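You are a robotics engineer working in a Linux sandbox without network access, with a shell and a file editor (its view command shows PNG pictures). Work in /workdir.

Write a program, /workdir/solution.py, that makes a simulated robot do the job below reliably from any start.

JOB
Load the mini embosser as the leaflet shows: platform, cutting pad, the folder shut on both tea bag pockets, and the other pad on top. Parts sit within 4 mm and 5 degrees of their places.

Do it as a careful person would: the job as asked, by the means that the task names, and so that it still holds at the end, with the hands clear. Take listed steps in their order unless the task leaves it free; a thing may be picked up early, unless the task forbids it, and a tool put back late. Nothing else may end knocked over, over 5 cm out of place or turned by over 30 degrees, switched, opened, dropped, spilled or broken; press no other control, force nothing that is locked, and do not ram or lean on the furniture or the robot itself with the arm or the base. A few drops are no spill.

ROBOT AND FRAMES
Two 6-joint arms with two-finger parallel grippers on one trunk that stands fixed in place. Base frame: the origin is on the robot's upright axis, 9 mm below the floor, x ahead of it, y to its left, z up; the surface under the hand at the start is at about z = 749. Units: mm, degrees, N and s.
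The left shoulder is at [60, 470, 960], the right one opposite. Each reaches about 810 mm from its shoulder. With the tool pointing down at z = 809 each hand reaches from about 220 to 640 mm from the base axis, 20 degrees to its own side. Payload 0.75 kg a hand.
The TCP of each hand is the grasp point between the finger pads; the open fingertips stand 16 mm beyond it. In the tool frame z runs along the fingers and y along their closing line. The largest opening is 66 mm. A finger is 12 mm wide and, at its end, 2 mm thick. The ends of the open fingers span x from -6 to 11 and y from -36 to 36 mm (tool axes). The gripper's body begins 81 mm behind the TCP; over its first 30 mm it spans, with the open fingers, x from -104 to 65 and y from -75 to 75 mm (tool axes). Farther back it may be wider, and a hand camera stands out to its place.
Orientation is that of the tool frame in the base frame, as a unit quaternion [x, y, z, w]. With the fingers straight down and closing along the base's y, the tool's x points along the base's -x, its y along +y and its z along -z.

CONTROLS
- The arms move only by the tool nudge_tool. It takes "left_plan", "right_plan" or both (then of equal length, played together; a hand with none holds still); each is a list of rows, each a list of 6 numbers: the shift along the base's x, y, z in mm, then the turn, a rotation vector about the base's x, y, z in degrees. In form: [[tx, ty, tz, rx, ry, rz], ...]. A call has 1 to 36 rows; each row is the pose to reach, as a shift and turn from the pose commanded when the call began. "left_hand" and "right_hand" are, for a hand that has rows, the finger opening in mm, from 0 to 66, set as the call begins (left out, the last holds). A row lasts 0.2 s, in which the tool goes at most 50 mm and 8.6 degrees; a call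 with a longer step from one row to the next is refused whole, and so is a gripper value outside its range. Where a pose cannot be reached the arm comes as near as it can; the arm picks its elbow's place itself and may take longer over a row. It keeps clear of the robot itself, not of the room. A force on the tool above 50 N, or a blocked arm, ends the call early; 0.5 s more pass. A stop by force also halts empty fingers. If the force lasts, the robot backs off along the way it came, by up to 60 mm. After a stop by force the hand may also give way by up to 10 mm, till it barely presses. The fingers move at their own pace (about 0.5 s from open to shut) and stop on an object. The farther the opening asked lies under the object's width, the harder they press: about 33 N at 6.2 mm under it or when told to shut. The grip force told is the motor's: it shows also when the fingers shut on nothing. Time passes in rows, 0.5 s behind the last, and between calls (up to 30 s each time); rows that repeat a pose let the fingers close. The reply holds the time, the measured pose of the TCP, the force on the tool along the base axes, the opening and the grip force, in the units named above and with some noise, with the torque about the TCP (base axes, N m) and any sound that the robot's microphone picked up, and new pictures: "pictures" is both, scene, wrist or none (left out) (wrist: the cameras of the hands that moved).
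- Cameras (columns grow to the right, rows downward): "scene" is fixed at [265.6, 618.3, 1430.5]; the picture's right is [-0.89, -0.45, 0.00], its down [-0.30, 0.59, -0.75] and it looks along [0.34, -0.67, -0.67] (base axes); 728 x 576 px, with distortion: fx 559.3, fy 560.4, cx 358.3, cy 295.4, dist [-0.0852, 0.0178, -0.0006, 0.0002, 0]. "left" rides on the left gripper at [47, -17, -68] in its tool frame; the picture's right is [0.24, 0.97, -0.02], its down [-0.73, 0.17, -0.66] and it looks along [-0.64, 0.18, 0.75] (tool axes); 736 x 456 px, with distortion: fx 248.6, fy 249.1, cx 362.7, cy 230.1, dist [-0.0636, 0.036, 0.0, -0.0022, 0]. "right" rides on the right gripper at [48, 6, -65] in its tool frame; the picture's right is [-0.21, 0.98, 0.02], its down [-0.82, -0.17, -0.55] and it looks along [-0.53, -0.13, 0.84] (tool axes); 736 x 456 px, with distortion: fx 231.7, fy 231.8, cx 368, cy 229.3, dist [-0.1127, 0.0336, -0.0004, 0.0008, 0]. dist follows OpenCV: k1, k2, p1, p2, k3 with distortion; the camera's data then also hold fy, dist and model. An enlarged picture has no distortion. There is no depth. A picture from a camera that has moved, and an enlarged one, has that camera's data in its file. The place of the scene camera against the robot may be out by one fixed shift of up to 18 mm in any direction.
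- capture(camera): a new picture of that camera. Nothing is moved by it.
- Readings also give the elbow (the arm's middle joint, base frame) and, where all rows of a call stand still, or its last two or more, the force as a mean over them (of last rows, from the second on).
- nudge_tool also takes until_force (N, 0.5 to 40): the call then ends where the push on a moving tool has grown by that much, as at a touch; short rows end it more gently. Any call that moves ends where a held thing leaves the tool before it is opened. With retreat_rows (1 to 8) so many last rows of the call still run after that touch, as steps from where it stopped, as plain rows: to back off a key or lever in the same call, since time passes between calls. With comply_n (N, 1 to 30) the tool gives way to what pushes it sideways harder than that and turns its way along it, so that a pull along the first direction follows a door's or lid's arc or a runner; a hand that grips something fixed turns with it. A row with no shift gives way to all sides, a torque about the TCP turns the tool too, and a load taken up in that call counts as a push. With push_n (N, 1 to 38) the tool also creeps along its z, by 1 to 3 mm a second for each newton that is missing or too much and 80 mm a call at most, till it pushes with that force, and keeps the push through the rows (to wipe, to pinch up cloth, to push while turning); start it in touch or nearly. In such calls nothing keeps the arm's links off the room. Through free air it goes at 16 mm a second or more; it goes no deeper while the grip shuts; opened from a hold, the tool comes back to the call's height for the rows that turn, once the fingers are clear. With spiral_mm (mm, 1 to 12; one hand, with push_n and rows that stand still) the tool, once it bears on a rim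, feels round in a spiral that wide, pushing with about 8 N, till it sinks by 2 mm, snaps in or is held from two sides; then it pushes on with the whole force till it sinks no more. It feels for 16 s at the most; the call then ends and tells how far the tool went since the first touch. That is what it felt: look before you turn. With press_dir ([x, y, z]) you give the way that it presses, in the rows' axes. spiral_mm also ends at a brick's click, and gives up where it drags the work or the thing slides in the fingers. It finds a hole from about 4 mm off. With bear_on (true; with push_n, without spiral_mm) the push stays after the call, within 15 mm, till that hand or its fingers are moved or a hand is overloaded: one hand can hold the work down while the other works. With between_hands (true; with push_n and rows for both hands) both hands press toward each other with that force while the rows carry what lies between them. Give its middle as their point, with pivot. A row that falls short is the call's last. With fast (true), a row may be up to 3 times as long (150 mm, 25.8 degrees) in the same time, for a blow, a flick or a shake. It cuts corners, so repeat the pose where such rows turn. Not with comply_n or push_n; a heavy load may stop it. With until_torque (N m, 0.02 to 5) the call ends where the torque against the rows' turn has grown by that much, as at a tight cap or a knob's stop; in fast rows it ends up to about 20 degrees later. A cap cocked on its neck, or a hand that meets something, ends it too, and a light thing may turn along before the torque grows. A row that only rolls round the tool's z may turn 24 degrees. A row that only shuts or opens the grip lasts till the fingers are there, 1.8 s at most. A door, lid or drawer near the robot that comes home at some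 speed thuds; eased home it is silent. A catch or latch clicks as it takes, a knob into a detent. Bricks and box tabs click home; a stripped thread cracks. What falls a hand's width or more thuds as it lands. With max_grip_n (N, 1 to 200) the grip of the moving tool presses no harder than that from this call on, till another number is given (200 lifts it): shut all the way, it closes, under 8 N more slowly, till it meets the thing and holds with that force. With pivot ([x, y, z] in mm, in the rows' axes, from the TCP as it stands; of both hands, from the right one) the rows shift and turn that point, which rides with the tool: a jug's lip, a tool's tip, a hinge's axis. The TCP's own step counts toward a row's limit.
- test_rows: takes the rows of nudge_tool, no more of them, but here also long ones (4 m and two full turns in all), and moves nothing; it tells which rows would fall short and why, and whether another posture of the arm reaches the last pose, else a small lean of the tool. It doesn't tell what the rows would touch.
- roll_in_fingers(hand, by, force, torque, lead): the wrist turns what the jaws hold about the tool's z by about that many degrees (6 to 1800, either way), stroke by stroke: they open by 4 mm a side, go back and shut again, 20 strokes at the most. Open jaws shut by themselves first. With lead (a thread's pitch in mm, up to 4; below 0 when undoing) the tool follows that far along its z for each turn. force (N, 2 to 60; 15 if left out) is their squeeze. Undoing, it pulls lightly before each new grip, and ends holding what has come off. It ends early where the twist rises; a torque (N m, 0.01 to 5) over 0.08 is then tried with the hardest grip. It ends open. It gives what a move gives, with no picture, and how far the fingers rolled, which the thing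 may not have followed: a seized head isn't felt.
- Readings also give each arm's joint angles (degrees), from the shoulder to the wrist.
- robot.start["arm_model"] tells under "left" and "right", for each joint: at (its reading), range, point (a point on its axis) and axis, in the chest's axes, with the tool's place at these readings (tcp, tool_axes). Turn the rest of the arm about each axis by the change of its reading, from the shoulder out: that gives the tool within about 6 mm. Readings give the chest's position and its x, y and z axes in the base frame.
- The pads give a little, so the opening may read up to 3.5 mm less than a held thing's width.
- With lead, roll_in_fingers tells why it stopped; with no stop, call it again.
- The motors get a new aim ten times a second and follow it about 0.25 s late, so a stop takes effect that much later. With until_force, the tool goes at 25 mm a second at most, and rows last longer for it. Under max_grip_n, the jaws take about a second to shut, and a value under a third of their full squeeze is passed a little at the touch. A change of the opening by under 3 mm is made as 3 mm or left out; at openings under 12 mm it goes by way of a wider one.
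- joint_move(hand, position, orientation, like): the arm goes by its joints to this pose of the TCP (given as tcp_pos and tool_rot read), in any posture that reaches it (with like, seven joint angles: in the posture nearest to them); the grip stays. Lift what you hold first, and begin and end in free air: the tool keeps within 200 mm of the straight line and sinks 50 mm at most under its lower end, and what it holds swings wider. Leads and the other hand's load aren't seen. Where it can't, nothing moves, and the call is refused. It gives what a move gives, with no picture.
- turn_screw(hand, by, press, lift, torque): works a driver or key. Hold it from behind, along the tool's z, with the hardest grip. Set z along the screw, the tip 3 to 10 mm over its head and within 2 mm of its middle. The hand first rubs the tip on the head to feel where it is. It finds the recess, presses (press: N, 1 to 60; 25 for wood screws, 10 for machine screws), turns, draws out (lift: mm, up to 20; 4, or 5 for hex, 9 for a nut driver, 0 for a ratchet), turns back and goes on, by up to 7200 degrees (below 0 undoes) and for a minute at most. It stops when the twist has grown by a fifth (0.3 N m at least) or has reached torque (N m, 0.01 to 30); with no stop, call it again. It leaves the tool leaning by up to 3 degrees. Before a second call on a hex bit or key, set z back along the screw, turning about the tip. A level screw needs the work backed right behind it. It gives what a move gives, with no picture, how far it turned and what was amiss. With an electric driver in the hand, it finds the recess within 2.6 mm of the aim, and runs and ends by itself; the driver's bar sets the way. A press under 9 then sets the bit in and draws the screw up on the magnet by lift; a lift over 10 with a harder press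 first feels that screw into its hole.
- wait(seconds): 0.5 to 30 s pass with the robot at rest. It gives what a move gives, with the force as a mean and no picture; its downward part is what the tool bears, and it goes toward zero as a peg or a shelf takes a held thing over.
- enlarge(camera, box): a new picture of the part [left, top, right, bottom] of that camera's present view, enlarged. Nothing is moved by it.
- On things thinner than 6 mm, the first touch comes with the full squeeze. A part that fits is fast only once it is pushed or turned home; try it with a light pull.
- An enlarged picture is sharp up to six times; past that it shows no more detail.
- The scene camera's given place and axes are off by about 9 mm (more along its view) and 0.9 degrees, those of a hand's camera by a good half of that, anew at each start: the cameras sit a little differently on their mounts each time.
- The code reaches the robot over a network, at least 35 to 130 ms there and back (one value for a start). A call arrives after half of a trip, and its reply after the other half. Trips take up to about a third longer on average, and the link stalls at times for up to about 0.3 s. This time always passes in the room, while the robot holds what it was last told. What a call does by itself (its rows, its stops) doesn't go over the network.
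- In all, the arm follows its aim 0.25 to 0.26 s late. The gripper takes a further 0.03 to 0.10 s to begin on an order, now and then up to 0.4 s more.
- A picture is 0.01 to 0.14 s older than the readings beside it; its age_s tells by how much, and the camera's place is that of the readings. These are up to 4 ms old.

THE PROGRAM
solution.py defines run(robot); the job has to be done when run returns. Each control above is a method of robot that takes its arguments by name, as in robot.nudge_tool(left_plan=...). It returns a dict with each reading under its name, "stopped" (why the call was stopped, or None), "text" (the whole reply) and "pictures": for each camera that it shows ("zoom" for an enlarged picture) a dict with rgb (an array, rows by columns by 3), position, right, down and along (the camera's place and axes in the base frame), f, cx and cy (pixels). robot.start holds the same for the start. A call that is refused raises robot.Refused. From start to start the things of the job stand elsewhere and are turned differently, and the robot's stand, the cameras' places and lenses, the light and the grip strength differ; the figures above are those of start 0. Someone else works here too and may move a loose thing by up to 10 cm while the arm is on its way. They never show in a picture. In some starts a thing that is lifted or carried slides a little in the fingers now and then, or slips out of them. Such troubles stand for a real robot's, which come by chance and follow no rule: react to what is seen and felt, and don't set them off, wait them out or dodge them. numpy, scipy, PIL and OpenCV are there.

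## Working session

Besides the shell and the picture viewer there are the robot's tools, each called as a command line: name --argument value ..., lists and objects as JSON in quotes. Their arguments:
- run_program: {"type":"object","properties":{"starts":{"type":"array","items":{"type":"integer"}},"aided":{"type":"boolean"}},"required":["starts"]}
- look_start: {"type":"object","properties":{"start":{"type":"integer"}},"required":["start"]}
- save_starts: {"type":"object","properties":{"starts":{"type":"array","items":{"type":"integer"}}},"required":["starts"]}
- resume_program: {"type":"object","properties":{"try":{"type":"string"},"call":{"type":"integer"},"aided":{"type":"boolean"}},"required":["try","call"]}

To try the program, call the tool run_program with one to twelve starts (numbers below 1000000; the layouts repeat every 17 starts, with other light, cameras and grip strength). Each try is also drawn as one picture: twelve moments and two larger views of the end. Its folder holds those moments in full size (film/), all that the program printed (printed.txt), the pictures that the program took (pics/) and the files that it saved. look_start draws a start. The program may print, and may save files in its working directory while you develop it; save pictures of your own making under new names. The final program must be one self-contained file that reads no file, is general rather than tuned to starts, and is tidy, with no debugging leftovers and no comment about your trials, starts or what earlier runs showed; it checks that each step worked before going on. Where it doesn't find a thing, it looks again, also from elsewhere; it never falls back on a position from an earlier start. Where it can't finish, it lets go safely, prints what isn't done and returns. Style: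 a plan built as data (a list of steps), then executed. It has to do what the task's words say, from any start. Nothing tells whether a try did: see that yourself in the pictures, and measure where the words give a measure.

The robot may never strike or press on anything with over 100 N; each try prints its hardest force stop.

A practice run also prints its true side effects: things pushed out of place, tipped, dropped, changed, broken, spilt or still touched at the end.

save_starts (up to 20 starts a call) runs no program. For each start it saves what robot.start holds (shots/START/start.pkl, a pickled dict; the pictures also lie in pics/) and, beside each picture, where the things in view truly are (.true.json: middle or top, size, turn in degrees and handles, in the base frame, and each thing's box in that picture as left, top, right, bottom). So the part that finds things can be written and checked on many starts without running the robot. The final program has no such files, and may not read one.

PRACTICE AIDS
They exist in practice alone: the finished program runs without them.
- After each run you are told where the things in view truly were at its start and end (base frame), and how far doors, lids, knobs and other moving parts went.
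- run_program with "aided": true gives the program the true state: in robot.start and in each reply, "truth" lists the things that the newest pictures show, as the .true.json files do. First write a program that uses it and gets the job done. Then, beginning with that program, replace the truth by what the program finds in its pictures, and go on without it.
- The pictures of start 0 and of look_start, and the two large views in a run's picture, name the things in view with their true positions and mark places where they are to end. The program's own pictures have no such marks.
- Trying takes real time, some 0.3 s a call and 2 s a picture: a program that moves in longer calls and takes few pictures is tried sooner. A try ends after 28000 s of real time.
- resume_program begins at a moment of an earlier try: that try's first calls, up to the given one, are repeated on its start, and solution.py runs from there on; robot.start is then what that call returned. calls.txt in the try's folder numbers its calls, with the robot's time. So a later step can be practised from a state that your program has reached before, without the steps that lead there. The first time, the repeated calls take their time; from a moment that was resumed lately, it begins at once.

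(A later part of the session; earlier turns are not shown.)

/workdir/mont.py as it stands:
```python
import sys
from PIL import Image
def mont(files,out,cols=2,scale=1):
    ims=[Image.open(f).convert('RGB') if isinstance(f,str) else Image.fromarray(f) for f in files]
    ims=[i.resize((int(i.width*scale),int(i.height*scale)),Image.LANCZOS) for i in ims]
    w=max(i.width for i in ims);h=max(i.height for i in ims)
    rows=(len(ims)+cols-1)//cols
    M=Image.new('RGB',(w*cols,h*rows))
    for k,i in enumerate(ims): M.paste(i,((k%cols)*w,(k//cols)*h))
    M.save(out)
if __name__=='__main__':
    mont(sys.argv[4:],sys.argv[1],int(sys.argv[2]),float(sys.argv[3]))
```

View /workdir/my/a.png

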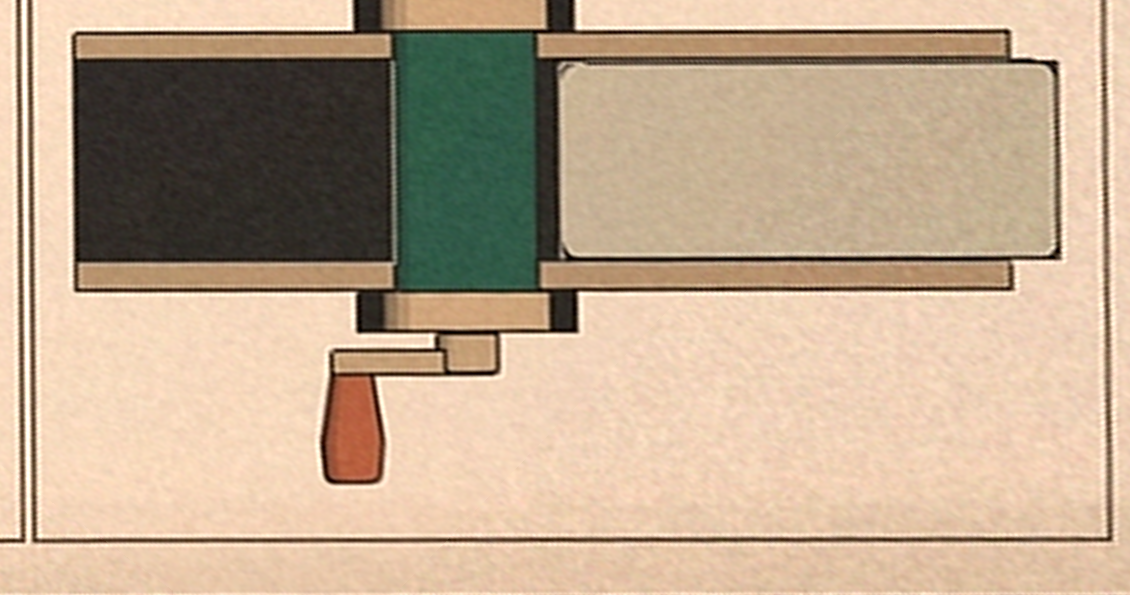

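```bash
cd /workdir; cat > solution.py <<'E'
import numpy as np, pickle
def run(robot):
    for b in [[170,60,250,125],[270,50,370,130],[120,110,220,190],[200,70,300,150],[200,110,320,200],[280,90,380,170],[110,70,210,150]]:
        r=robot.enlarge(camera='scene',box=b)
E
```

```text
(no output)
```

run_program --starts '[6]' --aided true

```text
start 6: the program ran to its end; ended at 0 s after 7 calls; force stops 0; side effects: none; picture: runs/004_start6/film.png
truly, at the start (base frame, mm): mini platform middle [502.0, -410.0, 758.0], turned 81.0 degrees; mini cutting pad middle [417.0, -393.0, 763.0], turned -97.0 degrees; mini embossing folder middle [351.0, 73.0, 764.0], turned 84.0 degrees; small tea bag pocket middle [336.0, -88.0, 762.0], turned -91.0 degrees; small tea bag pocket middle [324.0, -202.0, 762.0], turned -99.0 degrees; mini cutting pad middle [315.0, -382.0, 763.0], turned -95.0 degrees; mini folder flap middle [295.0, 78.0, 764.0], turned to 180.0 degrees (shut 0.0, open 180.0); mini crank middle [501.0, -88.0, 817.0], turned to -0.0 degrees (shut 0.0, open 360.0); mini embosser middle [518.0, -120.0, 800.0], turned -96.0 degrees; mini roller middle [521.0, -97.0, 770.0], turned to -0.0 degrees (shut 0.0, open 360.0); grey project board middle [437.0, -174.0, 751.0], turned -96.0 degrees
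truly, at the end (base frame, mm): mini platform middle [502.0, -410.0, 758.0], turned 81.0 degrees; mini cutting pad middle [417.0, -393.0, 763.0], turned -97.0 degrees; mini embossing folder middle [351.0, 73.0, 764.0], turned 84.0 degrees; small tea bag pocket middle [336.0, -88.0, 762.0], turned -91.0 degrees; small tea bag pocket middle [324.0, -202.0, 762.0], turned -99.0 degrees; mini cutting pad middle [315.0, -382.0, 763.0], turned -95.0 degrees; mini folder flap middle [295.0, 78.0, 764.0], turned to 180.0 degrees (shut 0.0, open 180.0); mini crank middle [501.0, -88.0, 817.0], turned to -0.0 degrees (shut 0.0, open 360.0); mini embosser middle [518.0, -120.0, 800.0], turned -96.0 degrees; mini roller middle [521.0, -97.0, 770.0], turned to -0.0 degrees (shut 0.0, open 360.0); grey project board middle [437.0, -174.0, 751.0], turned -96.0 degrees
truly, parts that move: mini folder flap turns from 0 (shut) to 180 (open) degrees: 180 at the start, 180 to 180 on the way, 180 at the end; mini crank turns from 0 (shut) to 360 (open) degrees: -0 at the start, -0 to -0 on the way, -0 at the end; mini roller turns from 0 (shut) to 360 (open) degrees: -0 at the start, -0 to -0 on the way, -0 at the end
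```

```bash
cd /workdir; python3 -c "
import cv2
L=cv2.imread('my/leaf.png');cv2.imwrite('my/a.png',cv2.resize(L[1030:1680,1250:2150],None,fx=1.7,fy=1.7,interpolation=cv2.INTER_CUBIC))"; ls runs
```

```text
002_start0
003_start6
004_start6
```

View /workdir/my/a.png

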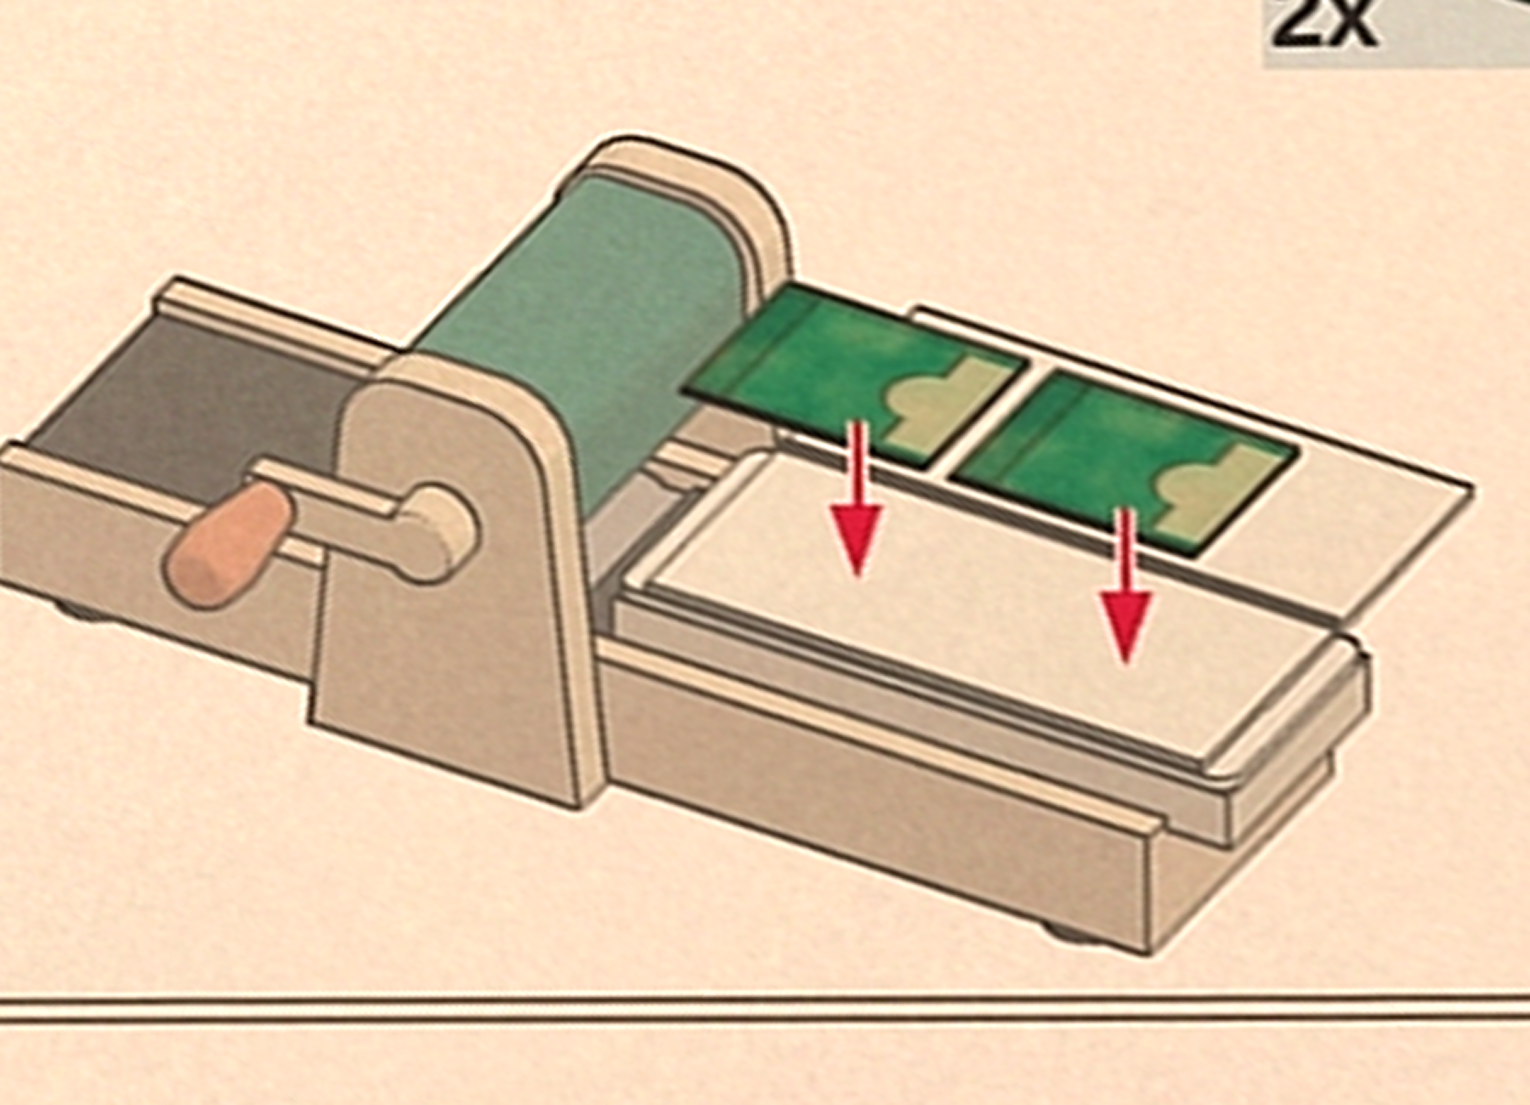

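```bash
cd /workdir
cat > t.py <<'E'
import pickle,json,numpy as np
from scipy.spatial.transform import Rotation as Ro
for s in range(20):
    d=pickle.load(open(f'shots/{s}/start.pkl','rb'))
    o=f'{s} '
    for h in ('left','right'):
        p=d['pictures'][h];R=Ro.from_quat(d[h+'_tool_rot']).as_matrix()
        o+=f"{np.round(R.T@(p['position']-d[h+'_tcp_pos']))} r{np.round(R.T@p['right'],2)} a{np.round(R.T@p['along'],2)} f{p['f']} {p['rgb'].shape[:2]} {p.get('model')} {p['dist'][0]}| "
    print(o)
for s in range(17):
    T=json.load(open(f'shots/{s}/pics/000_scene.true.json'))['things']
    b=[t for t in T if 'board' in t['name']][0];a=np.radians(b['yaw']);R=np.array([[np.cos(a),np.sin(a)],[-np.sin(a),np.cos(a)]])
    print(s,' '.join(f"{t['name'][-6:]}{np.round(R@(np.array(t['centre'][:2])-b['centre'][:2])).astype(int)}{int((t.get('yaw',b['yaw'])-b['yaw']+180)%360-180)}" for t in sorted(T,key=lambda t:t['name']) if t['name'][-4:] not in ('oard','rank','flap')))
E
python3 t.py
```

```text
0 [ 47. -17. -67.] r[ 0.24  0.97 -0.02] a[-0.64  0.18  0.75] f248.6 (456, 736) radial -0.0636| [ 48.   6. -65.] r[-0.21  0.98  0.02] a[-0.53 -0.13  0.84] f231.7 (456, 736) radial -0.1127| 
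1 [ 54. -12. -64.] r[0.31 0.95 0.01] a[-0.58  0.18  0.8 ] f242.9 (456, 736) radial -0.0847| [ 53.  17. -68.] r[-0.24  0.97  0.07] a[-0.62 -0.21  0.75] f209.6 (456, 736) radial -0.0812| 
2 [ 44. -17. -61.] r[0.27 0.96 0.08] a[-0.65  0.12  0.75] f259.3 (456, 736) radial -0.1317| [ 53.   6. -66.] r[-0.31  0.95  0.02] a[-0.53 -0.19  0.83] f230.6 (456, 736) radial -0.115| 
3 [ 51. -10. -62.] r[ 0.36  0.93 -0.  ] a[-0.53  0.21  0.82] f249.0 (456, 736) radial -0.1035| [ 49.  18. -68.] r[-0.28  0.96  0.06] a[-0.51 -0.2   0.83] f247.5 (456, 736) radial -0.1175| 
4 [ 52. -15. -66.] r[0.16 0.99 0.01] a[-0.63  0.1   0.77] f250.2 (456, 736) radial -0.1057| [ 52.   7. -68.] r[-0.23  0.97  0.09] a[-0.61 -0.22  0.76] f373.7 (456, 736) radial -0.0755| 
5 [ 44. -13. -62.] r[0.33 0.94 0.01] a[-0.59  0.2   0.79] f229.6 (456, 736) radial -0.098| [ 55.   9. -66.] r[-0.23  0.97 -0.04] a[-0.61 -0.12  0.78] f222.1 (456, 736) radial -0.0996| 
6 [ 48. -19. -64.] r[0.29 0.96 0.07] a[-0.54  0.1   0.83] f258.4 (456, 736) radial -0.0835| [ 55.   8. -65.] r[-0.28  0.96 -0.02] a[-0.52 -0.13  0.84] f238.8 (456, 736) radial -0.1003| 
7 [ 52.  -9. -61.] r[0.25 0.97 0.04] a[-0.63  0.13  0.77] f253.9 (456, 736) radial -0.1312| [ 51.  15. -68.] r[-0.16  0.99  0.02] a[-0.58 -0.11  0.81] f220.1 (456, 736) radial -0.066| 
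8 [ 53. -11. -63.] r[0.27 0.96 0.03] a[-0.56  0.13  0.82] f229.3 (456, 736) radial -0.0976| [ 50.  12. -63.] r[-0.29  0.95 -0.09] a[-0.61 -0.11  0.79] f215.0 (456, 736) radial -0.09| 
9 [ 56. -13. -68.] r[0.27 0.96 0.07] a[-0.53  0.09  0.84] f264.2 (456, 736) radial -0.1131| [ 46.  10. -66.] r[-0.3   0.95  0.05] a[-0.53 -0.21  0.82] f263.7 (456, 736) radial -0.0985| 
10 [ 45. -13. -63.] r[0.28 0.96 0.02] a[-0.59  0.16  0.79] f236.5 (456, 736) radial -0.0654| [ 52.  17. -68.] r[-0.28  0.96  0.02] a[-0.61 -0.19  0.77] f230.7 (456, 736) radial -0.1222| 
11 [ 52.  -9. -63.] r[ 0.26  0.97 -0.03] a[-0.52  0.17  0.84] f219.9 (456, 736) radial -0.0593| [ 51.   9. -65.] r[-0.17  0.98  0.03] a[-0.57 -0.13  0.81] f218.1 (456, 736) radial -0.0679| 
12 [ 51. -13. -63.] r[0.19 0.98 0.03] a[-0.6   0.09  0.79] f231.4 (456, 736) radial -0.0843| [ 48.  16. -64.] r[-0.18  0.98  0.03] a[-0.52 -0.12  0.84] f249.8 (456, 736) radial -0.0903| 
13 [ 45. -13. -62.] r[ 0.19  0.98 -0.03] a[-0.55  0.14  0.82] f242.5 (456, 736) radial -0.0663| [ 53.  15. -67.] r[-0.22  0.98 -0.03] a[-0.54 -0.09  0.84] f417.9 (456, 736) radial -0.1021| 
14 [ 45. -17. -62.] r[ 0.21  0.98 -0.02] a[-0.58  0.14  0.8 ] f221.9 (456, 736) radial -0.109| [ 47.   8. -65.] r[-0.29  0.95 -0.08] a[-0.58 -0.11  0.8 ] f217.9 (456, 736) radial -0.0853| 
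15 [ 53. -12. -63.] r[ 0.33  0.94 -0.02] a[-0.58  0.22  0.78] f230.2 (456, 736) radial -0.0934| [ 45.  16. -68.] r[-0.22  0.97  0.12] a[-0.61 -0.23  0.76] f251.4 (456, 736) radial -0.0866| 
16 [ 57.  -9. -66.] r[ 0.24  0.97 -0.1 ] a[-0.55  0.21  0.81] f248.6 (456, 736) radial -0.0966| [ 49.  15. -64.] r[-0.33  0.94 -0.  ] a[-0.52 -0.18  0.83] f259.2 (456, 736) radial -0.1114| 
17 [ 50. -10. -66.] r[ 0.26  0.96 -0.08] a[-0.58  0.22  0.78] f331.9 (456, 736) radial -0.1255| [ 52.  11. -68.] r[-0.36  0.93 -0.01] a[-0.62 -0.23  0.75] f252.8 (456, 736) radial -0.0864| 
18 [ 50. -10. -62.] r[ 0.16  0.99 -0.03] a[-0.65  0.13  0.75] f274.2 (456, 736) radial -0.0925| [ 54.  13. -68.] r[-0.29  0.95 -0.11] a[-0.6  -0.09  0.8 ] f240.4 (456, 736) radial -0.1336| 
19 [ 45. -11. -63.] r[0.29 0.96 0.01] a[-0.58  0.17  0.79] f274.4 (456, 736) radial -0.0932| [ 57.  13. -70.] r[-0.21  0.98  0.05] a[-0.62 -0.17  0.77] f269.9 (456, 736) radial -0.1286| 
0 ng pad[220   1]-1 ng pad[ 220 -102]0 bosser[-61  76]0 folder[-235 -114]-179 atform[289  97]-176 roller[-84  76]0 pocket[ -76 -109]5 pocket[  39 -110]-3
1 eaflet[-70 301]-10 ng pad[220   3]-1 ng pad[ 220 -101]1 bosser[-62  76]0 folder[-237 -117]4 atform[251 105]0 roller[-84  76]0 pocket[ -75 -109]5 pocket[  40 -110]-3
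2 ng pad[220   1]-1 ng pad[ 219 -101]1 bosser[-61  75]0 folder[-239 -111]177 atform[190 119]169 roller[-84  76]0 pocket[ -76 -110]5 pocket[  40 -111]-3
3 ng pad[221   4]-1 ng pad[221 -99]1 bosser[-63  75]0 folder[-232 -112]179 atform[217  94]-174 roller[-85  75]0 pocket[ -74 -110]5 pocket[  40 -109]-3
4 ng pad[220   4]-1 ng pad[220 -99]1 bosser[-63  75]0 folder[-236 -113]-168 atform[288 126]9 pocket[ -75 -110]5 pocket[  40 -110]-3
5 eaflet[ 36 297]2 ng pad[220   4]-1 ng pad[221 -99]1 bosser[-63  75]0 folder[-235 -117]0 atform[226  83]-3 roller[-86  74]0 pocket[ -75 -111]5 pocket[  40 -110]-3
6 ng pad[220   3]-1 ng pad[ 220 -100]1 bosser[-62  75]0 folder[-237 -111]-180 atform[228  89]177 roller[-85  75]0 pocket[ -75 -109]5 pocket[  40 -109]-3
7 ng pad[220   3]-1 ng pad[ 220 -100]1 bosser[-63  76]0 folder[-231 -114]-177 atform[227  89]172 roller[-85  75]0 pocket[ -75 -110]5 pocket[  40 -110]-3
8 ng pad[220   3]-1 ng pad[ 221 -100]1 bosser[-61  75]0 folder[-235 -119]-14 atform[295 151]20 roller[-84  75]0 pocket[ -75 -109]5 pocket[  40 -109]-3
9 eaflet[-82 300]8 ng pad[221   3]-1 ng pad[221 -99]1 bosser[-62  75]0 folder[-232 -117]-3 atform[325 128]37 roller[-84  75]0 pocket[ -75 -110]5 pocket[  41 -109]-3
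10 ng pad[220   2]-1 ng pad[ 220 -102]1 bosser[-62  75]0 folder[-234 -111]171 atform[226  95]169 roller[-85  75]0 pocket[ -75 -110]5 pocket[  39 -111]-3
11 ng pad[220   2]-1 ng pad[ 220 -102]1 bosser[-62  75]0 folder[-233 -113]-171 atform[221  86]-178 roller[-85  75]0 pocket[ -75 -110]5 pocket[  40 -111]-3
12 ng pad[220   3]-1 ng pad[ 219 -100]1 bosser[-63  76]0 folder[-236 -115]0 atform[167  97]166 roller[-85  76]0 pocket[ -76 -110]5 pocket[  40 -110]-3
13 ng pad[220   2]-1 ng pad[ 220 -102]1 bosser[-62  75]0 folder[-238 -118]-9 atform[213  92]176 roller[-84  76]0 pocket[ -75 -109]5 pocket[  40 -110]-3
14 ng pad[220   3]-1 ng pad[221 -99]1 bosser[-62  75]0 folder[-229 -119]-165 atform[243 111]176 roller[-85  74]0 pocket[ -75 -110]5 pocket[  41 -110]-3
15 ng pad[220   2]-1 ng pad[ 220 -101]1 bosser[-62  75]0 folder[-233 -118]-165 atform[278 148]-79 pocket[ -75 -110]5 pocket[  40 -110]-3
16 eaflet[-73 290]3 ng pad[220   3]-1 ng pad[ 220 -100]1 bosser[-63  75]0 folder[-236 -113]-3 atform[ 48 -26]-176 roller[-85  75]0 pocket[ -75 -110]5 pocket[  40 -110]-3
```

```bash
cd /workdir
cat > base0.py <<'E'
import numpy as np, pickle
from scipy.spatial.transform import Rotation as Ro
def rv(v): return Ro.from_rotvec(np.radians(v)).as_matrix()
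DOWN=np.diag([-1.,1,-1])
def ori(yaw,lean=0,roll=0):
    return rv([0,0,yaw])@DOWN@rv([roll,0,0])@rv([0,-lean,0])
class B:
    def __init__(s,robot):
        s.r=robot;s.last=robot.start;s.log=[robot.start]
    def pose(s,h): return np.array(s.last[h+'_tcp_pos']),Ro.from_quat(s.last[h+'_tool_rot']).as_matrix()
    def call(s,f,**k):
        r=getattr(s.r,f)(**k)
        if 'left_tcp_pos' in r: s.last=r
        r['call']=(f,k);s.log.append(r);return r
    def rel(s,h,d,w=(0,0,0),step=30,hold=1,**k):
        d=np.array(d,float);w=np.array(w,float)
        n=int(max(1,np.ceil(np.linalg.norm(d)/step),np.ceil(np.linalg.norm(w)/7)))
        rows=[list(np.r_[d,w]*(i+1)/n) for i in range(n)];rows+=[rows[-1]]*hold
        if 'grip' in k: k[h+'_hand']=k.pop('grip')
        r=s.call('nudge_tool',**{h+'_plan':rows},**k)
        if r['stopped']: print('STOP',r['stopped'])
        return r
    def go(s,h,p,R,**k):
        p0,R0=s.pose(h)
        r=s.rel(h,np.array(p)-p0,np.degrees(Ro.from_matrix(R@R0.T).as_rotvec()),**k)
        p0,R0=s.pose(h)
        print(h,'go',np.round(p),'err',np.round(p0-p,1),np.round(np.degrees(Ro.from_matrix(R0@R.T).as_rotvec()),1),r[h+'_joint angles'],r[h+'_force'])
        return r
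    def save(s): pickle.dump(s.log,open('log.pkl','wb'))
E
cat base0.py > solution.py; cat >> solution.py <<'E'
def run(robot):
    b=B(robot)
    try:
        r=b.go('left',[350,260,920],ori(-90),pictures='wrist');print(r['text'])
        r=b.go('right',[450,-330,930],ori(90),pictures='wrist')
        r=b.call('capture',camera='right');print(r.keys(),r['text'])
        print(b.call('test_rows',right_plan=[[60,60,-100,0,0,0],[80,100,-100,0,0,0],[90,120,-100,0,0,0],[100,130,-100,0,0,0],[120,250,-100,0,0,0]]))
        for p,o in [([505,-280,850],ori(90)),([505,-280,820],ori(90,20)),([540,-180,880],ori(90,20)),([572,-110,860],ori(90,35)),([572,-80,835],ori(90,45)),([480,-100,900],ori(60,20)),([387,-90,830],ori(90,10)),([387,-140,805],ori(90,45)),([420,-60,900],ori(0,0)),([450,-200,900],ori(90,0))]:
            b.go('right',p,o,pictures='both')
        for ax in range(3):
            for d in [1]*6+[-1]*10:
                v=np.zeros(3);v[ax]=d;p0=b.pose('right')[0]
                r=b.rel('right',v);print(v,np.round(b.pose('right')[0]-p0,1),r['right_force'],r['right_joint angles'])
        b.go('right',[450,-330,930],ori(90),pictures='wrist')
        for g in (50,30,15,0): b.rel('right',[0,0,0],grip=g,hold=3,pictures='wrist')
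        for p,o in [([374,260,830],ori(-90,10)),([350,290,810],ori(-90,45)),([500,220,860],ori(-90,30)),([380,190,880],ori(0,0))]:
            b.go('left',p,o,pictures='both')
    finally: b.save()
E
```

```text
(no output)
```

run_program --starts '[0]' --aided true

```text
start 0: the program ran to its end; ended at 91 s after 71 calls; force stops 0; side effects: none; picture: runs/005_start0/film.png
truly, at the start (base frame, mm): mini platform middle [603.0, -328.0, 768.0], turned 96.0 degrees; mini cutting pad middle [505.0, -263.0, 772.0], turned -89.0 degrees; mini embossing folder middle [374.0, 188.0, 774.0], turned 93.0 degrees; small tea bag pocket middle [384.0, 29.0, 771.0], turned -83.0 degrees; small tea bag pocket middle [387.0, -86.0, 771.0], turned -91.0 degrees; mini cutting pad middle [402.0, -266.0, 772.0], turned -88.0 degrees; mini folder flap middle [317.0, 185.0, 774.0], turned to 180.0 degrees (shut 0.0, open 180.0); mini crank middle [548.0, 50.0, 827.0], turned to -0.0 degrees (shut 0.0, open 360.0); grey project board middle [496.0, -43.0, 761.0], turned -88.0 degrees; mini embosser middle [570.0, 21.0, 810.0], turned -88.0 degrees; mini roller middle [569.0, 44.0, 780.0], turned to -0.0 degrees (shut 0.0, open 360.0)
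truly, at the end (base frame, mm): mini platform middle [603.0, -328.0, 768.0], turned 96.0 degrees; mini cutting pad middle [505.0, -263.0, 772.0], turned -89.0 degrees; mini embossing folder middle [374.0, 188.0, 774.0], turned 93.0 degrees; small tea bag pocket middle [384.0, 29.0, 771.0], turned -83.0 degrees; small tea bag pocket middle [387.0, -86.0, 771.0], turned -91.0 degrees; mini cutting pad middle [402.0, -266.0, 772.0], turned -88.0 degrees; mini folder flap middle [317.0, 185.0, 774.0], turned to 180.0 degrees (shut 0.0, open 180.0); mini crank middle [548.0, 50.0, 827.0], turned to -0.0 degrees (shut 0.0, open 360.0); mini roller middle [569.0, 44.0, 780.0], turned to -0.0 degrees (shut 0.0, open 360.0); mini embosser middle [570.0, 21.0, 810.0], turned -88.0 degrees; grey project board middle [496.0, -43.0, 761.0], turned -88.0 degrees; leaflet middle [797.0, 34.0, 881.0], turned -90.0 degrees
truly, parts that move: mini folder flap turns from 0 (shut) to 180 (open) degrees: 180 at the start, 180 to 180 on the way, 180 at the end; mini crank turns from 0 (shut) to 360 (open) degrees: -0 at the start, -0 to -0 on the way, -0 at the end; mini roller turns from 0 (shut) to 360 (open) degrees: -0 at the start, -0 to -0 on the way, -0 at the end
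0.8] [35.0, 29.3, 0.0, 80.7, 1.2, 72.6, -55.3]
[ 0. -1.  0.] [ 0.3 -1.2 -0.6] [13.8, 9.8, -0.1] [34.9, 29.3, 0.0, 80.8, 1.2, 72.5, -55.4]
[ 0. -1.  0.] [-0.7 -0.3 -1. ] [14.4, 10.8, 0.0] [34.9, 29.3, 0.0, 81.0, 1.2, 72.4, -55.4]
[ 0. -1.  0.] [ 0.2 -1.4  0.1] [13.9, 9.3, -0.1] [34.7, 29.1, 0.0, 81.2, 1.2, 72.4, -55.5]
[ 0. -1.  0.] [-0.6 -0.6 -0.5] [13.8, 10.3, -0.4] [34.7, 29.1, 0.0, 81.4, 1.2, 72.3, -55.6]
[ 0. -1.  0.] [ 0.4 -1.5  0.4] [13.3, 10.1, -1.2] [34.6, 28.9, 0.0, 81.6, 1.2, 72.2, -55.7]
[0. 0. 1.] [0.  0.2 1.7] [13.2, 10.5, -2.2] [34.6, 28.7, 0.0, 81.6, 1.2, 72.2, -55.7]
[0. 0. 1.] [ 0.1 -0.2  0.1] [11.2, 8.8, -2.8] [34.5, 28.7, 0.0, 81.6, 1.2, 72.2, -55.7]
[0. 0. 1.] [-0.3 -0.2  0.3] [8.5, 6.0, -3.4] [34.5, 28.7, 0.0, 81.6, 1.2, 72.3, -55.7]
[0. 0. 1.] [-0.3 -0.4  1.3] [5.4, 4.3, -4.0] [34.5, 28.5, 0.0, 81.6, 1.1, 72.5, -55.7]
[0. 0. 1.] [-0.2 -0.1  0. ] [5.9, 3.5, -4.5] [34.5, 28.5, 0.0, 81.6, 1.1, 72.6, -55.7]
[0. 0. 1.] [-0.6 -0.4  0.1] [-0.6, 0.1, -6.1] [34.5, 28.5, 0.0, 81.6, 1.1, 72.8, -55.7]
[ 0.  0. -1.] [0. 0. 0.] [0.8, 2.4, -5.2] [34.5, 28.5, 0.0, 81.6, 1.1, 72.8, -55.7]
[ 0.  0. -1.] [0. 0. 0.] [0.7, 0.4, -5.3] [34.5, 28.5, 0.0, 81.6, 1.1, 72.8, -55.7]
[ 0.  0. -1.] [0. 0. 0.] [2.8, 2.0, -4.4] [34.5, 28.5, 0.0, 81.6, 1.1, 72.8, -55.7]
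[ 0.  0. -1.] [0.2 0.2 0. ] [3.9, 3.0, -2.3] [34.5, 28.5, 0.0, 81.6, 1.1, 72.7, -55.7]
[ 0.  0. -1.] [0.3 0.2 0. ] [2.8, 2.2, -2.2] [34.5, 28.5, 0.0, 81.6, 1.2, 72.6, -55.7]
[ 0.  0. -1.] [ 0.6  0.5 -0.4] [6.8, 5.3, -1.1] [34.5, 28.5, 0.0, 81.6, 1.2, 72.4, -55.7]
[ 0.  0. -1.] [0.3 0.3 0.4] [10.9, 7.6, 0.1] [34.5, 28.5, 0.0, 81.6, 1.2, 72.2, -55.7]
[ 0.  0. -1.] [0.2 0.2 0. ] [7.3, 4.5, -0.6] [34.5, 28.5, 0.0, 81.6, 1.2, 72.2, -55.7]
[ 0.  0. -1.] [ 0.8  0.2 -0.6] [8.9, 6.5, 1.0] [34.5, 28.5, 0.0, 81.7, 1.2, 71.9, -55.7]
[ 0.  0. -1.] [ 0.5  0.2 -0.2] [10.0, 6.9, 1.1] [34.5, 28.5, 0.0, 81.7, 1.2, 71.7, -55.7]
right go [ 450 -330  930] err [ 2.2  2.1 -1.7] [0.6 0.7 0.2] [19.6, 15.5, 0.0, 95.0, 0.6, 70.0, -70.8] [13.0, 5.2, -1.4]
left go [374 260 830] err [ 0.5 -0.1 10.5] [-1.  -1.6 -0.2] [29.1, 14.0, 0.0, 117.8, 13.0, 42.3, -70.5] [3.0, -2.9, 5.4]
left go [350 290 810] err [ 2.7  0.9 -1.3] [ 0.2 -0.2 -0.2] [7.5, 20.7, 0.0, 132.9, 71.6, 47.3, -143.6] [3.9, -1.6, 3.6]
left go [500 220 860] err [-6.7  1.9 -6.9] [-0.2  1.   0.6] [18.8, 31.1, 0.0, 91.2, 36.5, 53.7, -91.5] [-13.0, 5.2, 1.5]
left go [380 190 880] err [ 0.7  0.4 -4.2] [ 1.7  0.9 -0.6] [41.4, 21.9, 0.0, 96.1, -0.8, 63.9, 41.2] [-6.1, 6.1, -3.6]
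```

```bash
cd /workdir; d=$(ls -d runs/* | tail -1); cat $d/printed.txt | cut -c1-900; ls $d $d/pics | tr '\n' ' '
```

```text
left go [350 260 920] err [-1.6  0.7 -1.1] [0.5 2.6 0.3] [35.4, 6.9, 0.0, 109.2, 1.1, 66.3, -54.8] [11.7, -8.3, 0.3]
t: 3.4
left_tcp_pos: [348.4, 260.7, 918.9]
left_tool_rot: [0.705, 0.709, -0.013, -0.019]
left_force: [11.7, -8.3, 0.3]
left_torque: [0.24, 0.2, -0.06]
left_opening: 66.0
left_grip_force: 0.1
left_joint angles: [35.4, 6.9, 0.0, 109.2, 1.1, 66.3, -54.8]
left_elbow: [138.0, 415.0, 1250.9]
right_tcp_pos: [393.6, -252.4, 1019.6]
right_tool_rot: [-0.001, 1.0, -0.004, -0.006]
right_force: [-2.1, -0.8, -2.1]
right_torque: [0.21, -0.09, -0.01]
right_opening: 66.0
right_grip_force: 0.1
right_joint angles: [33.1, 8.4, 0.0, 87.1, 0.0, 85.4, 33.0]
right_elbow: [146.1, -414.0, 1248.2]
left joints allow a turn about the tool's z of: [120.0, -230.0]
chest position: [-0.0, 0.1, 960.1]
chest axes: [[1.0, 0.0, 0.0], [0.0, 1.0, 0.0], [0.0, 0.0, 1.0]]
right go [ 450 -330  930] err [-0.3  0.9  5.7] [ 0.8  0.6 -0.2] [19.4, 14.5, 0.0, 94.9, 1.0, 71.0, -70.8] [-1.3, 0.0, 2.0]
dict_keys(['stopped', 'text', 'taken', 'truth', 'pictures', 'call']) taken
{'stopped': None, 'text': 'right hand would fall short: row 5 (row 5: joint 2 at its end (1 is at the shoulder); short by 58.0 mm and 0.0 degrees; no clear posture reaches the last pose from here; it does with the tool turned by [21.0, -21.0, -1.0] degrees about the base axes)', 'right hand would fall short': 'row 5 (row 5: joint 2 at its end (1 is at the shoulder); short by 58.0 mm and 0.0 degrees; no clear posture reaches the last pose from here; it does with the tool turned by [21.0, -21.0, -1.0] degrees about the base axes)', 'truth': [{'name': 'mini platform', 'centre': [603.0, -328.0, 768.0], 'size': [146.0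, 58.0, 14.0], 'yaw': 96.0, 'tilt': 0, 'foot_top_z': [761.0, 774.0]}, {'name': 'mini cutting pad', 'centre': [505.0, -263.0, 772.0], 'size': [146.0, 58.0, 3.0], 'yaw': -89.0, 'tilt': 0, 'foot_top_z': [770.0, 775.0]}, {'name': 'mini embossing folder', 'centre': [374.0, 188.0, 774.
right go [ 505 -280  850] err [-4.6 -4.  -3.5] [-0.2  1.1  0.3] [22.8, 32.9, 0.0, 83.4, 0.2, 64.8, -67.6] [-14.3, -6.5, 0.4]
right go [ 505 -280  820] err [3.9 3.7 3.1] [-0.1 -0.6 -0.2] [15.7, 33.3, 0.0, 90.5, 24.1, 52.5, -88.5] [3.6, 1.2, 4.3]
right go [ 540 -180  880] err [-0.9 -2.  -6.7] [-0.2  0.5 -0.3] [24.7, 40.9, 0.0, 65.9, 19.7, 66.4, -71.8] [-16.9, -8.1, -1.9]
right go [ 572 -110  860] err [-3.  -3.1 -2. ] [-0.4  0.3 -0.2] [25.5, 52.4, 0.0, 51.9, 34.9, 64.1, -76.6] [-20.6, -9.9, 1.4]
right go [572 -80 835] err [ 0.3  0.2 -1.2] [ 0.1  0.1 -0.1] [25.9, 57.6, 0.0, 51.0, 48.2, 58.8, -85.5] [-19.6, -10.6, 3.0]
right go [ 480 -100  900] err [  3.1   2.2 -15.5] [-1.3  0.6  0.6] [39.0, 34.9, 0.0, 74.3, 8.0, 53.8, -25.4] [10.0, 7.1, -4.3]
right go [387 -90 830] err [-0.3 -1.4  5.4] [ 0.6  0.6 -0.3] [46.1, 32.9, 0.0, 86.6, 9.6, 53.6, -48.9] [10.7, 11.1, -4.5]
right go [ 387 -140  805] err [ 1.3  2.7 17.4] [ 1.2 -1.2 -0.4] [30.1, 27.7, 0.0, 114.6, 78.5, 38.8, -125.4] [3.5, 2.7, 2.5]
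right go [420 -60 900] err [ 0.  -2.8 -4.5] [-1.3  0.2  0.1] [48.7, 43.5, 0.0, 54.3, -0.6, 83.1, 48.6] [-14.5, -15.6, -2.4]
right go [ 450 -200  900] err [ -1.8   3.4 -11.2] [-0.6  2.9 -0.2] [34.7, 30.1, 0.0, 79.7, 1.1, 73.0, -55.5] [15.4, 11.0, -0.5]
[1. 0. 0.] [ 0.8 -1.1  0. ] [11.9, 9.4, -1.6] [34.5, 30.1, 0.0, 79.7, 1.1, 73.0, -55.7]
[1. 0. 0.] [ 0.3 -0.3  0. ] [3.9, 4.3, -3.6] [34.5, 30.1, 0.0, 79.7, 1.1, 73.0, -55.7]
[1. 0. 0.] [0. 0. 0.] [3.8, 3.7, -3.5] [34.5, 30.1, 0.0, 79.7, 1.1, 73.0, -55.7]
[1. 0. 0.] [ 0.2 -0.7 -0.1] [-2.6, -0.6, -4.9] [34.4, 30.1, 0.0, 79.6, 1.1, 73.0, -55.8]
[1. 0. 0.] [2.3 0.6 2.5] [-6.8, -3.5, -4.1] [34.3, 30.1, 0.0, 79.1, 1.1, 73.2, -55.9]
[1. 0. 0.] [0.  0.  0.1] [-5.9, -4.5, -4.8] [34.3, 30.1, 0.0, 79.1, 1.1, 73.2, -55.9]
[-1.  0.  0.] [0. 0. 0.] [-5.9, -4.3, -4.5] [34.3, 30.1, 0.0, 79.1, 1.1, 73.2, -55.9]
[-1.  0.  0.] [0. 0. 0.] [-1.3, -0.9, -5.2] [34.3, 30.1, 0.0, 79.1, 1.1, 73.2, -55.9]
[-1.  0.  0.] [0. 0. 0.] [5.0, 2.8, -2.6] [34.3, 30.1, 0.0, 79.1, 1.1, 73.2, -55.9]
[-1.  0.  0.] [0. 0. 0.] [11.7, 7.1, -1.0] [34.3, 30.1, 0.0, 79.1, 1.1, 73.2, -55.9]
[-1.  0.  0.] [-2.  -0.8 -1.9] [14.7, 9.7, -0.4] [34.4, 30.0, 0.0, 79.6, 1.1, 73.0, -55.9]
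[-1.  0.  0.] [-0.2  0.2 -0.4] [14.4, 9.4, -0.1] [34.4, 30.0, 0.0, 79.7, 1.1, 72.9, -55.9]
[-1.  0.  0.] [-1.2 -0.2  0.6] [14.8, 9.3, -0.5] [34.4, 29.8, 0.0, 80.0, 1.1, 72.9, -55.9]
[-1.  0.  0.] [-1.  -0.2 -0.5] [13.9, 8.8, -1.1] [34.5, 29.7, 0.0, 80.4, 1.2, 72.7, -55.8]
[-1.  0.  0.] [-1.   0.1  0.3] [14.8, 10.1, -0.7] [34.6, 29.5, 0.0, 80.6, 1.2, 72.6, -55.8]
[-1.  0.  0.] [-1.  -0.3  0.3] [14.7, 9.8, -1.3] [34.6, 29.3, 0.0, 80.9, 1.2, 72.6, -55.7]
[0. 1. 0.] [-1.2  1.2  0.2] [8.6, 5.4, -1.8] [34.8, 29.3, 0.0, 80.9, 1.2, 72.6, -55.6]
[0. 1. 0.] [0. 0. 0.] [9.5, 6.1, -1.7] [34.8, 29.3, 0.0, 80.9, 1.2, 72.6, -55.6]
[0. 1. 0.] [-0.7  1.4 -0.2] [2.3, 0.5, -3.7] [35.0, 29.3, 0.0, 80.9, 1.2, 72.6, -55.4]
[0. 1. 0.] [-0.7  0.8  0.1] [-3.0, -2.4, -3.9] [35.2, 29.3, 0.0, 80.9, 1.2, 72.6, -55.3]
[0. 1. 0.] [0. 0. 0.] [-4.1, -2.5, -5.0] [35.2, 29.3, 0.0, 80.9, 1.2, 72.6, -55.3]
[0. 1. 0.] [0.4 1.6 1.2] [-6.2, -5.5, -5.7] [35.3, 29.3, 0.0, 80.6, 1.2, 72.6, -55.1]
[ 0. -1.  0.] [-0.1  0.2  0. ] [-1.8, -2.4, -5.4] [35.3, 29.3, 0.0, 80.6, 1.2, 72.6, -55.1]
[ 0. -1.  0.] [0. 0. 0.] [1.6, 1.4, -2.4] [35.3, 29.3, 0.0, 80.6, 1.2, 72.6, -55.1]
[ 0. -1.  0.] [ 0.2 -0.3  0. ] [0.7, 0.7, -3.9] [35.2, 29.3, 0.0, 80.6, 1.2, 72.6, -55.1]
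[ 0. -1.  0.] [ 0.1 -0.1  0. ] [7.2, 4.8, -1.9] [35.2, 29.3, 0.0, 80.6, 1.2, 72.6, -55.1]
[ 0. -1.  0.] [ 0.9 -1.6 -0.4] [12.7, 10.1, 0.8] [35.0, 29.3, 0.0, 80.7, 1.2, 72.6, -55.3]
[ 0. -1.  0.] [ 0.3 -1.2 -0.6] [13.8, 9.8, -0.1] [34.9, 29.3, 0.0, 80.8, 1.2, 72.5, -55.4]
[ 0. -1.  0.] [-0.7 -0.3 -1. ] [14.4, 10.8, 0.0] [34.9, 29.3, 0.0, 81.0, 1.2, 72.4, -55.4]
[ 0. -1.  0.] [ 0.2 -1.4  0.1] [13.9, 9.3, -0.1] [34.7, 29.1, 0.0, 81.2, 1.2, 72.4, -55.5]
[ 0. -1.  0.] [-0.6 -0.6 -0.5] [13.8, 10.3, -0.4] [34.7, 29.1, 0.0, 81.4, 1.2, 72.3, -55.6]
[ 0. -1.  0.] [ 0.4 -1.5  0.4] [13.3, 10.1, -1.2] [34.6, 28.9, 0.0, 81.6, 1.2, 72.2, -55.7]
[0. 0. 1.] [0.  0.2 1.7] [13.2, 10.5, -2.2] [34.6, 28.7, 0.0, 81.6, 1.2, 72.2, -55.7]
[0. 0. 1.] [ 0.1 -0.2  0.1] [11.2, 8.8, -2.8] [34.5, 28.7, 0.0, 81.6, 1.2, 72.2, -55.7]
[0. 0. 1.] [-0.3 -0.2  0.3] [8.5, 6.0, -3.4] [34.5, 28.7, 0.0, 81.6, 1.2, 72.3, -55.7]
[0. 0. 1.] [-0.3 -0.4  1.3] [5.4, 4.3, -4.0] [34.5, 28.5, 0.0, 81.6, 1.1, 72.5, -55.7]
[0. 0. 1.] [-0.2 -0.1  0. ] [5.9, 3.5, -4.5] [34.5, 28.5, 0.0, 81.6, 1.1, 72.6, -55.7]
[0. 0. 1.] [-0.6 -0.4  0.1] [-0.6, 0.1, -6.1] [34.5, 28.5, 0.0, 81.6, 1.1, 72.8, -55.7]
[ 0.  0. -1.] [0. 0. 0.] [0.8, 2.4, -5.2] [34.5, 28.5, 0.0, 81.6, 1.1, 72.8, -55.7]
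[ 0.  0. -1.] [0. 0. 0.] [0.7, 0.4, -5.3] [34.5, 28.5, 0.0, 81.6, 1.1, 72.8, -55.7]
[ 0.  0. -1.] [0. 0. 0.] [2.8, 2.0, -4.4] [34.5, 28.5, 0.0, 81.6, 1.1, 72.8, -55.7]
[ 0.  0. -1.] [0.2 0.2 0. ] [3.9, 3.0, -2.3] [34.5, 28.5, 0.0, 81.6, 1.1, 72.7, -55.7]
[ 0.  0. -1.] [0.3 0.2 0. ] [2.8, 2.2, -2.2] [34.5, 28.5, 0.0, 81.6, 1.2, 72.6, -55.7]
[ 0.  0. -1.] [ 0.6  0.5 -0.4] [6.8, 5.3, -1.1] [34.5, 28.5, 0.0, 81.6, 1.2, 72.4, -55.7]
[ 0.  0. -1.] [0.3 0.3 0.4] [10.9, 7.6, 0.1] [34.5, 28.5, 0.0, 81.6, 1.2, 72.2, -55.7]
[ 0.  0. -1.] [0.2 0.2 0. ] [7.3, 4.5, -0.6] [34.5, 28.5, 0.0, 81.6, 1.2, 72.2, -55.7]
[ 0.  0. -1.] [ 0.8  0.2 -0.6] [8.9, 6.5, 1.0] [34.5, 28.5, 0.0, 81.7, 1.2, 71.9, -55.7]
[ 0.  0. -1.] [ 0.5  0.2 -0.2] [10.0, 6.9, 1.1] [34.5, 28.5, 0.0, 81.7, 1.2, 71.7, -55.7]
right go [ 450 -330  930] err [ 2.2  2.1 -1.7] [0.6 0.7 0.2] [19.6, 15.5, 0.0, 95.0, 0.6, 70.0, -70.8] [13.0, 5.2, -1.4]
left go [374 260 830] err [ 0.5 -0.1 10.5] [-1.  -1.6 -0.2] [29.1, 14.0, 0.0, 117.8, 13.0, 42.3, -70.5] [3.0, -2.9, 5.4]
left go [350 290 810] err [ 2.7  0.9 -1.3] [ 0.2 -0.2 -0.2] [7.5, 20.7, 0.0, 132.9, 71.6, 47.3, -143.6] [3.9, -1.6, 3.6]
left go [500 220 860] err [-6.7  1.9 -6.9] [-0.2  1.   0.6] [18.8, 31.1, 0.0, 91.2, 36.5, 53.7, -91.5] [-13.0, 5.2, 1.5]
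left go [380 190 880] err [ 0.7  0.4 -4.2] [ 1.7  0.9 -0.6] [41.4, 21.9, 0.0, 96.1, -0.8, 63.9, 41.2] [-6.1, 6.1, -3.6]
runs/005_start0: calls.txt film film.png log.pkl pics printed.txt solution.py  runs/005_start0/pics: 000_left.json 000_left.png 000_right.json 000_right.png 000_scene.json 000_scene.png 001_left.json 001_left.png 002_right.json 002_right.png 004_right.json 004_right.png 006_right.json 006_right.png 006_scene.json 006_scene.png 007_right.json 007_right.png 007_scene.json 007_scene.png 008_right.json 008_right.png 008_scene.json 008_scene.png 009_right.json 009_right.png 009_scene.json 009_scene.png 010_right.json 010_right.png 010_scene.json 010_scene.png 011_right.json 011_right.png 011_scene.json 011_scene.png 012_right.json 012_right.png 012_scene.json 012_scene.png 013_right.json 013_right.png 013_scene.json 013_scene.png 014_right.json 014_right.png 014_scene.json 014_scene.png 015_right.json 015_right.png 015_scene.json 015_scene.png 072_right.json 072_right.png 073_right.json 073_right.png 074_right.json 074_right.png 075_right.json 075_right.png 077_right.json 077_right.png 078_left.json 078_left.png 078_scene.json 078_scene.png 079_left.json 079_left.png 079_scene.json 079_scene.png 080_left.json 080_left.png 080_scene.json 080_scene.png 081_left.json 081_left.png 081_scene.json 081_scene.png 
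```

```bash
cd /workdir; P=runs/005_start0/pics; python3 mont.py my/a.png 2 1 $P/002_right.png $P/007_right.png $P/008_right.png $P/010_right.png $P/013_right.png $P/077_right.png $P/001_left.png $P/079_left.png;  python3 mont.py my/b.png 2 1 $P/010_scene.png $P/079_scene.png
```

```text
(no output)
```

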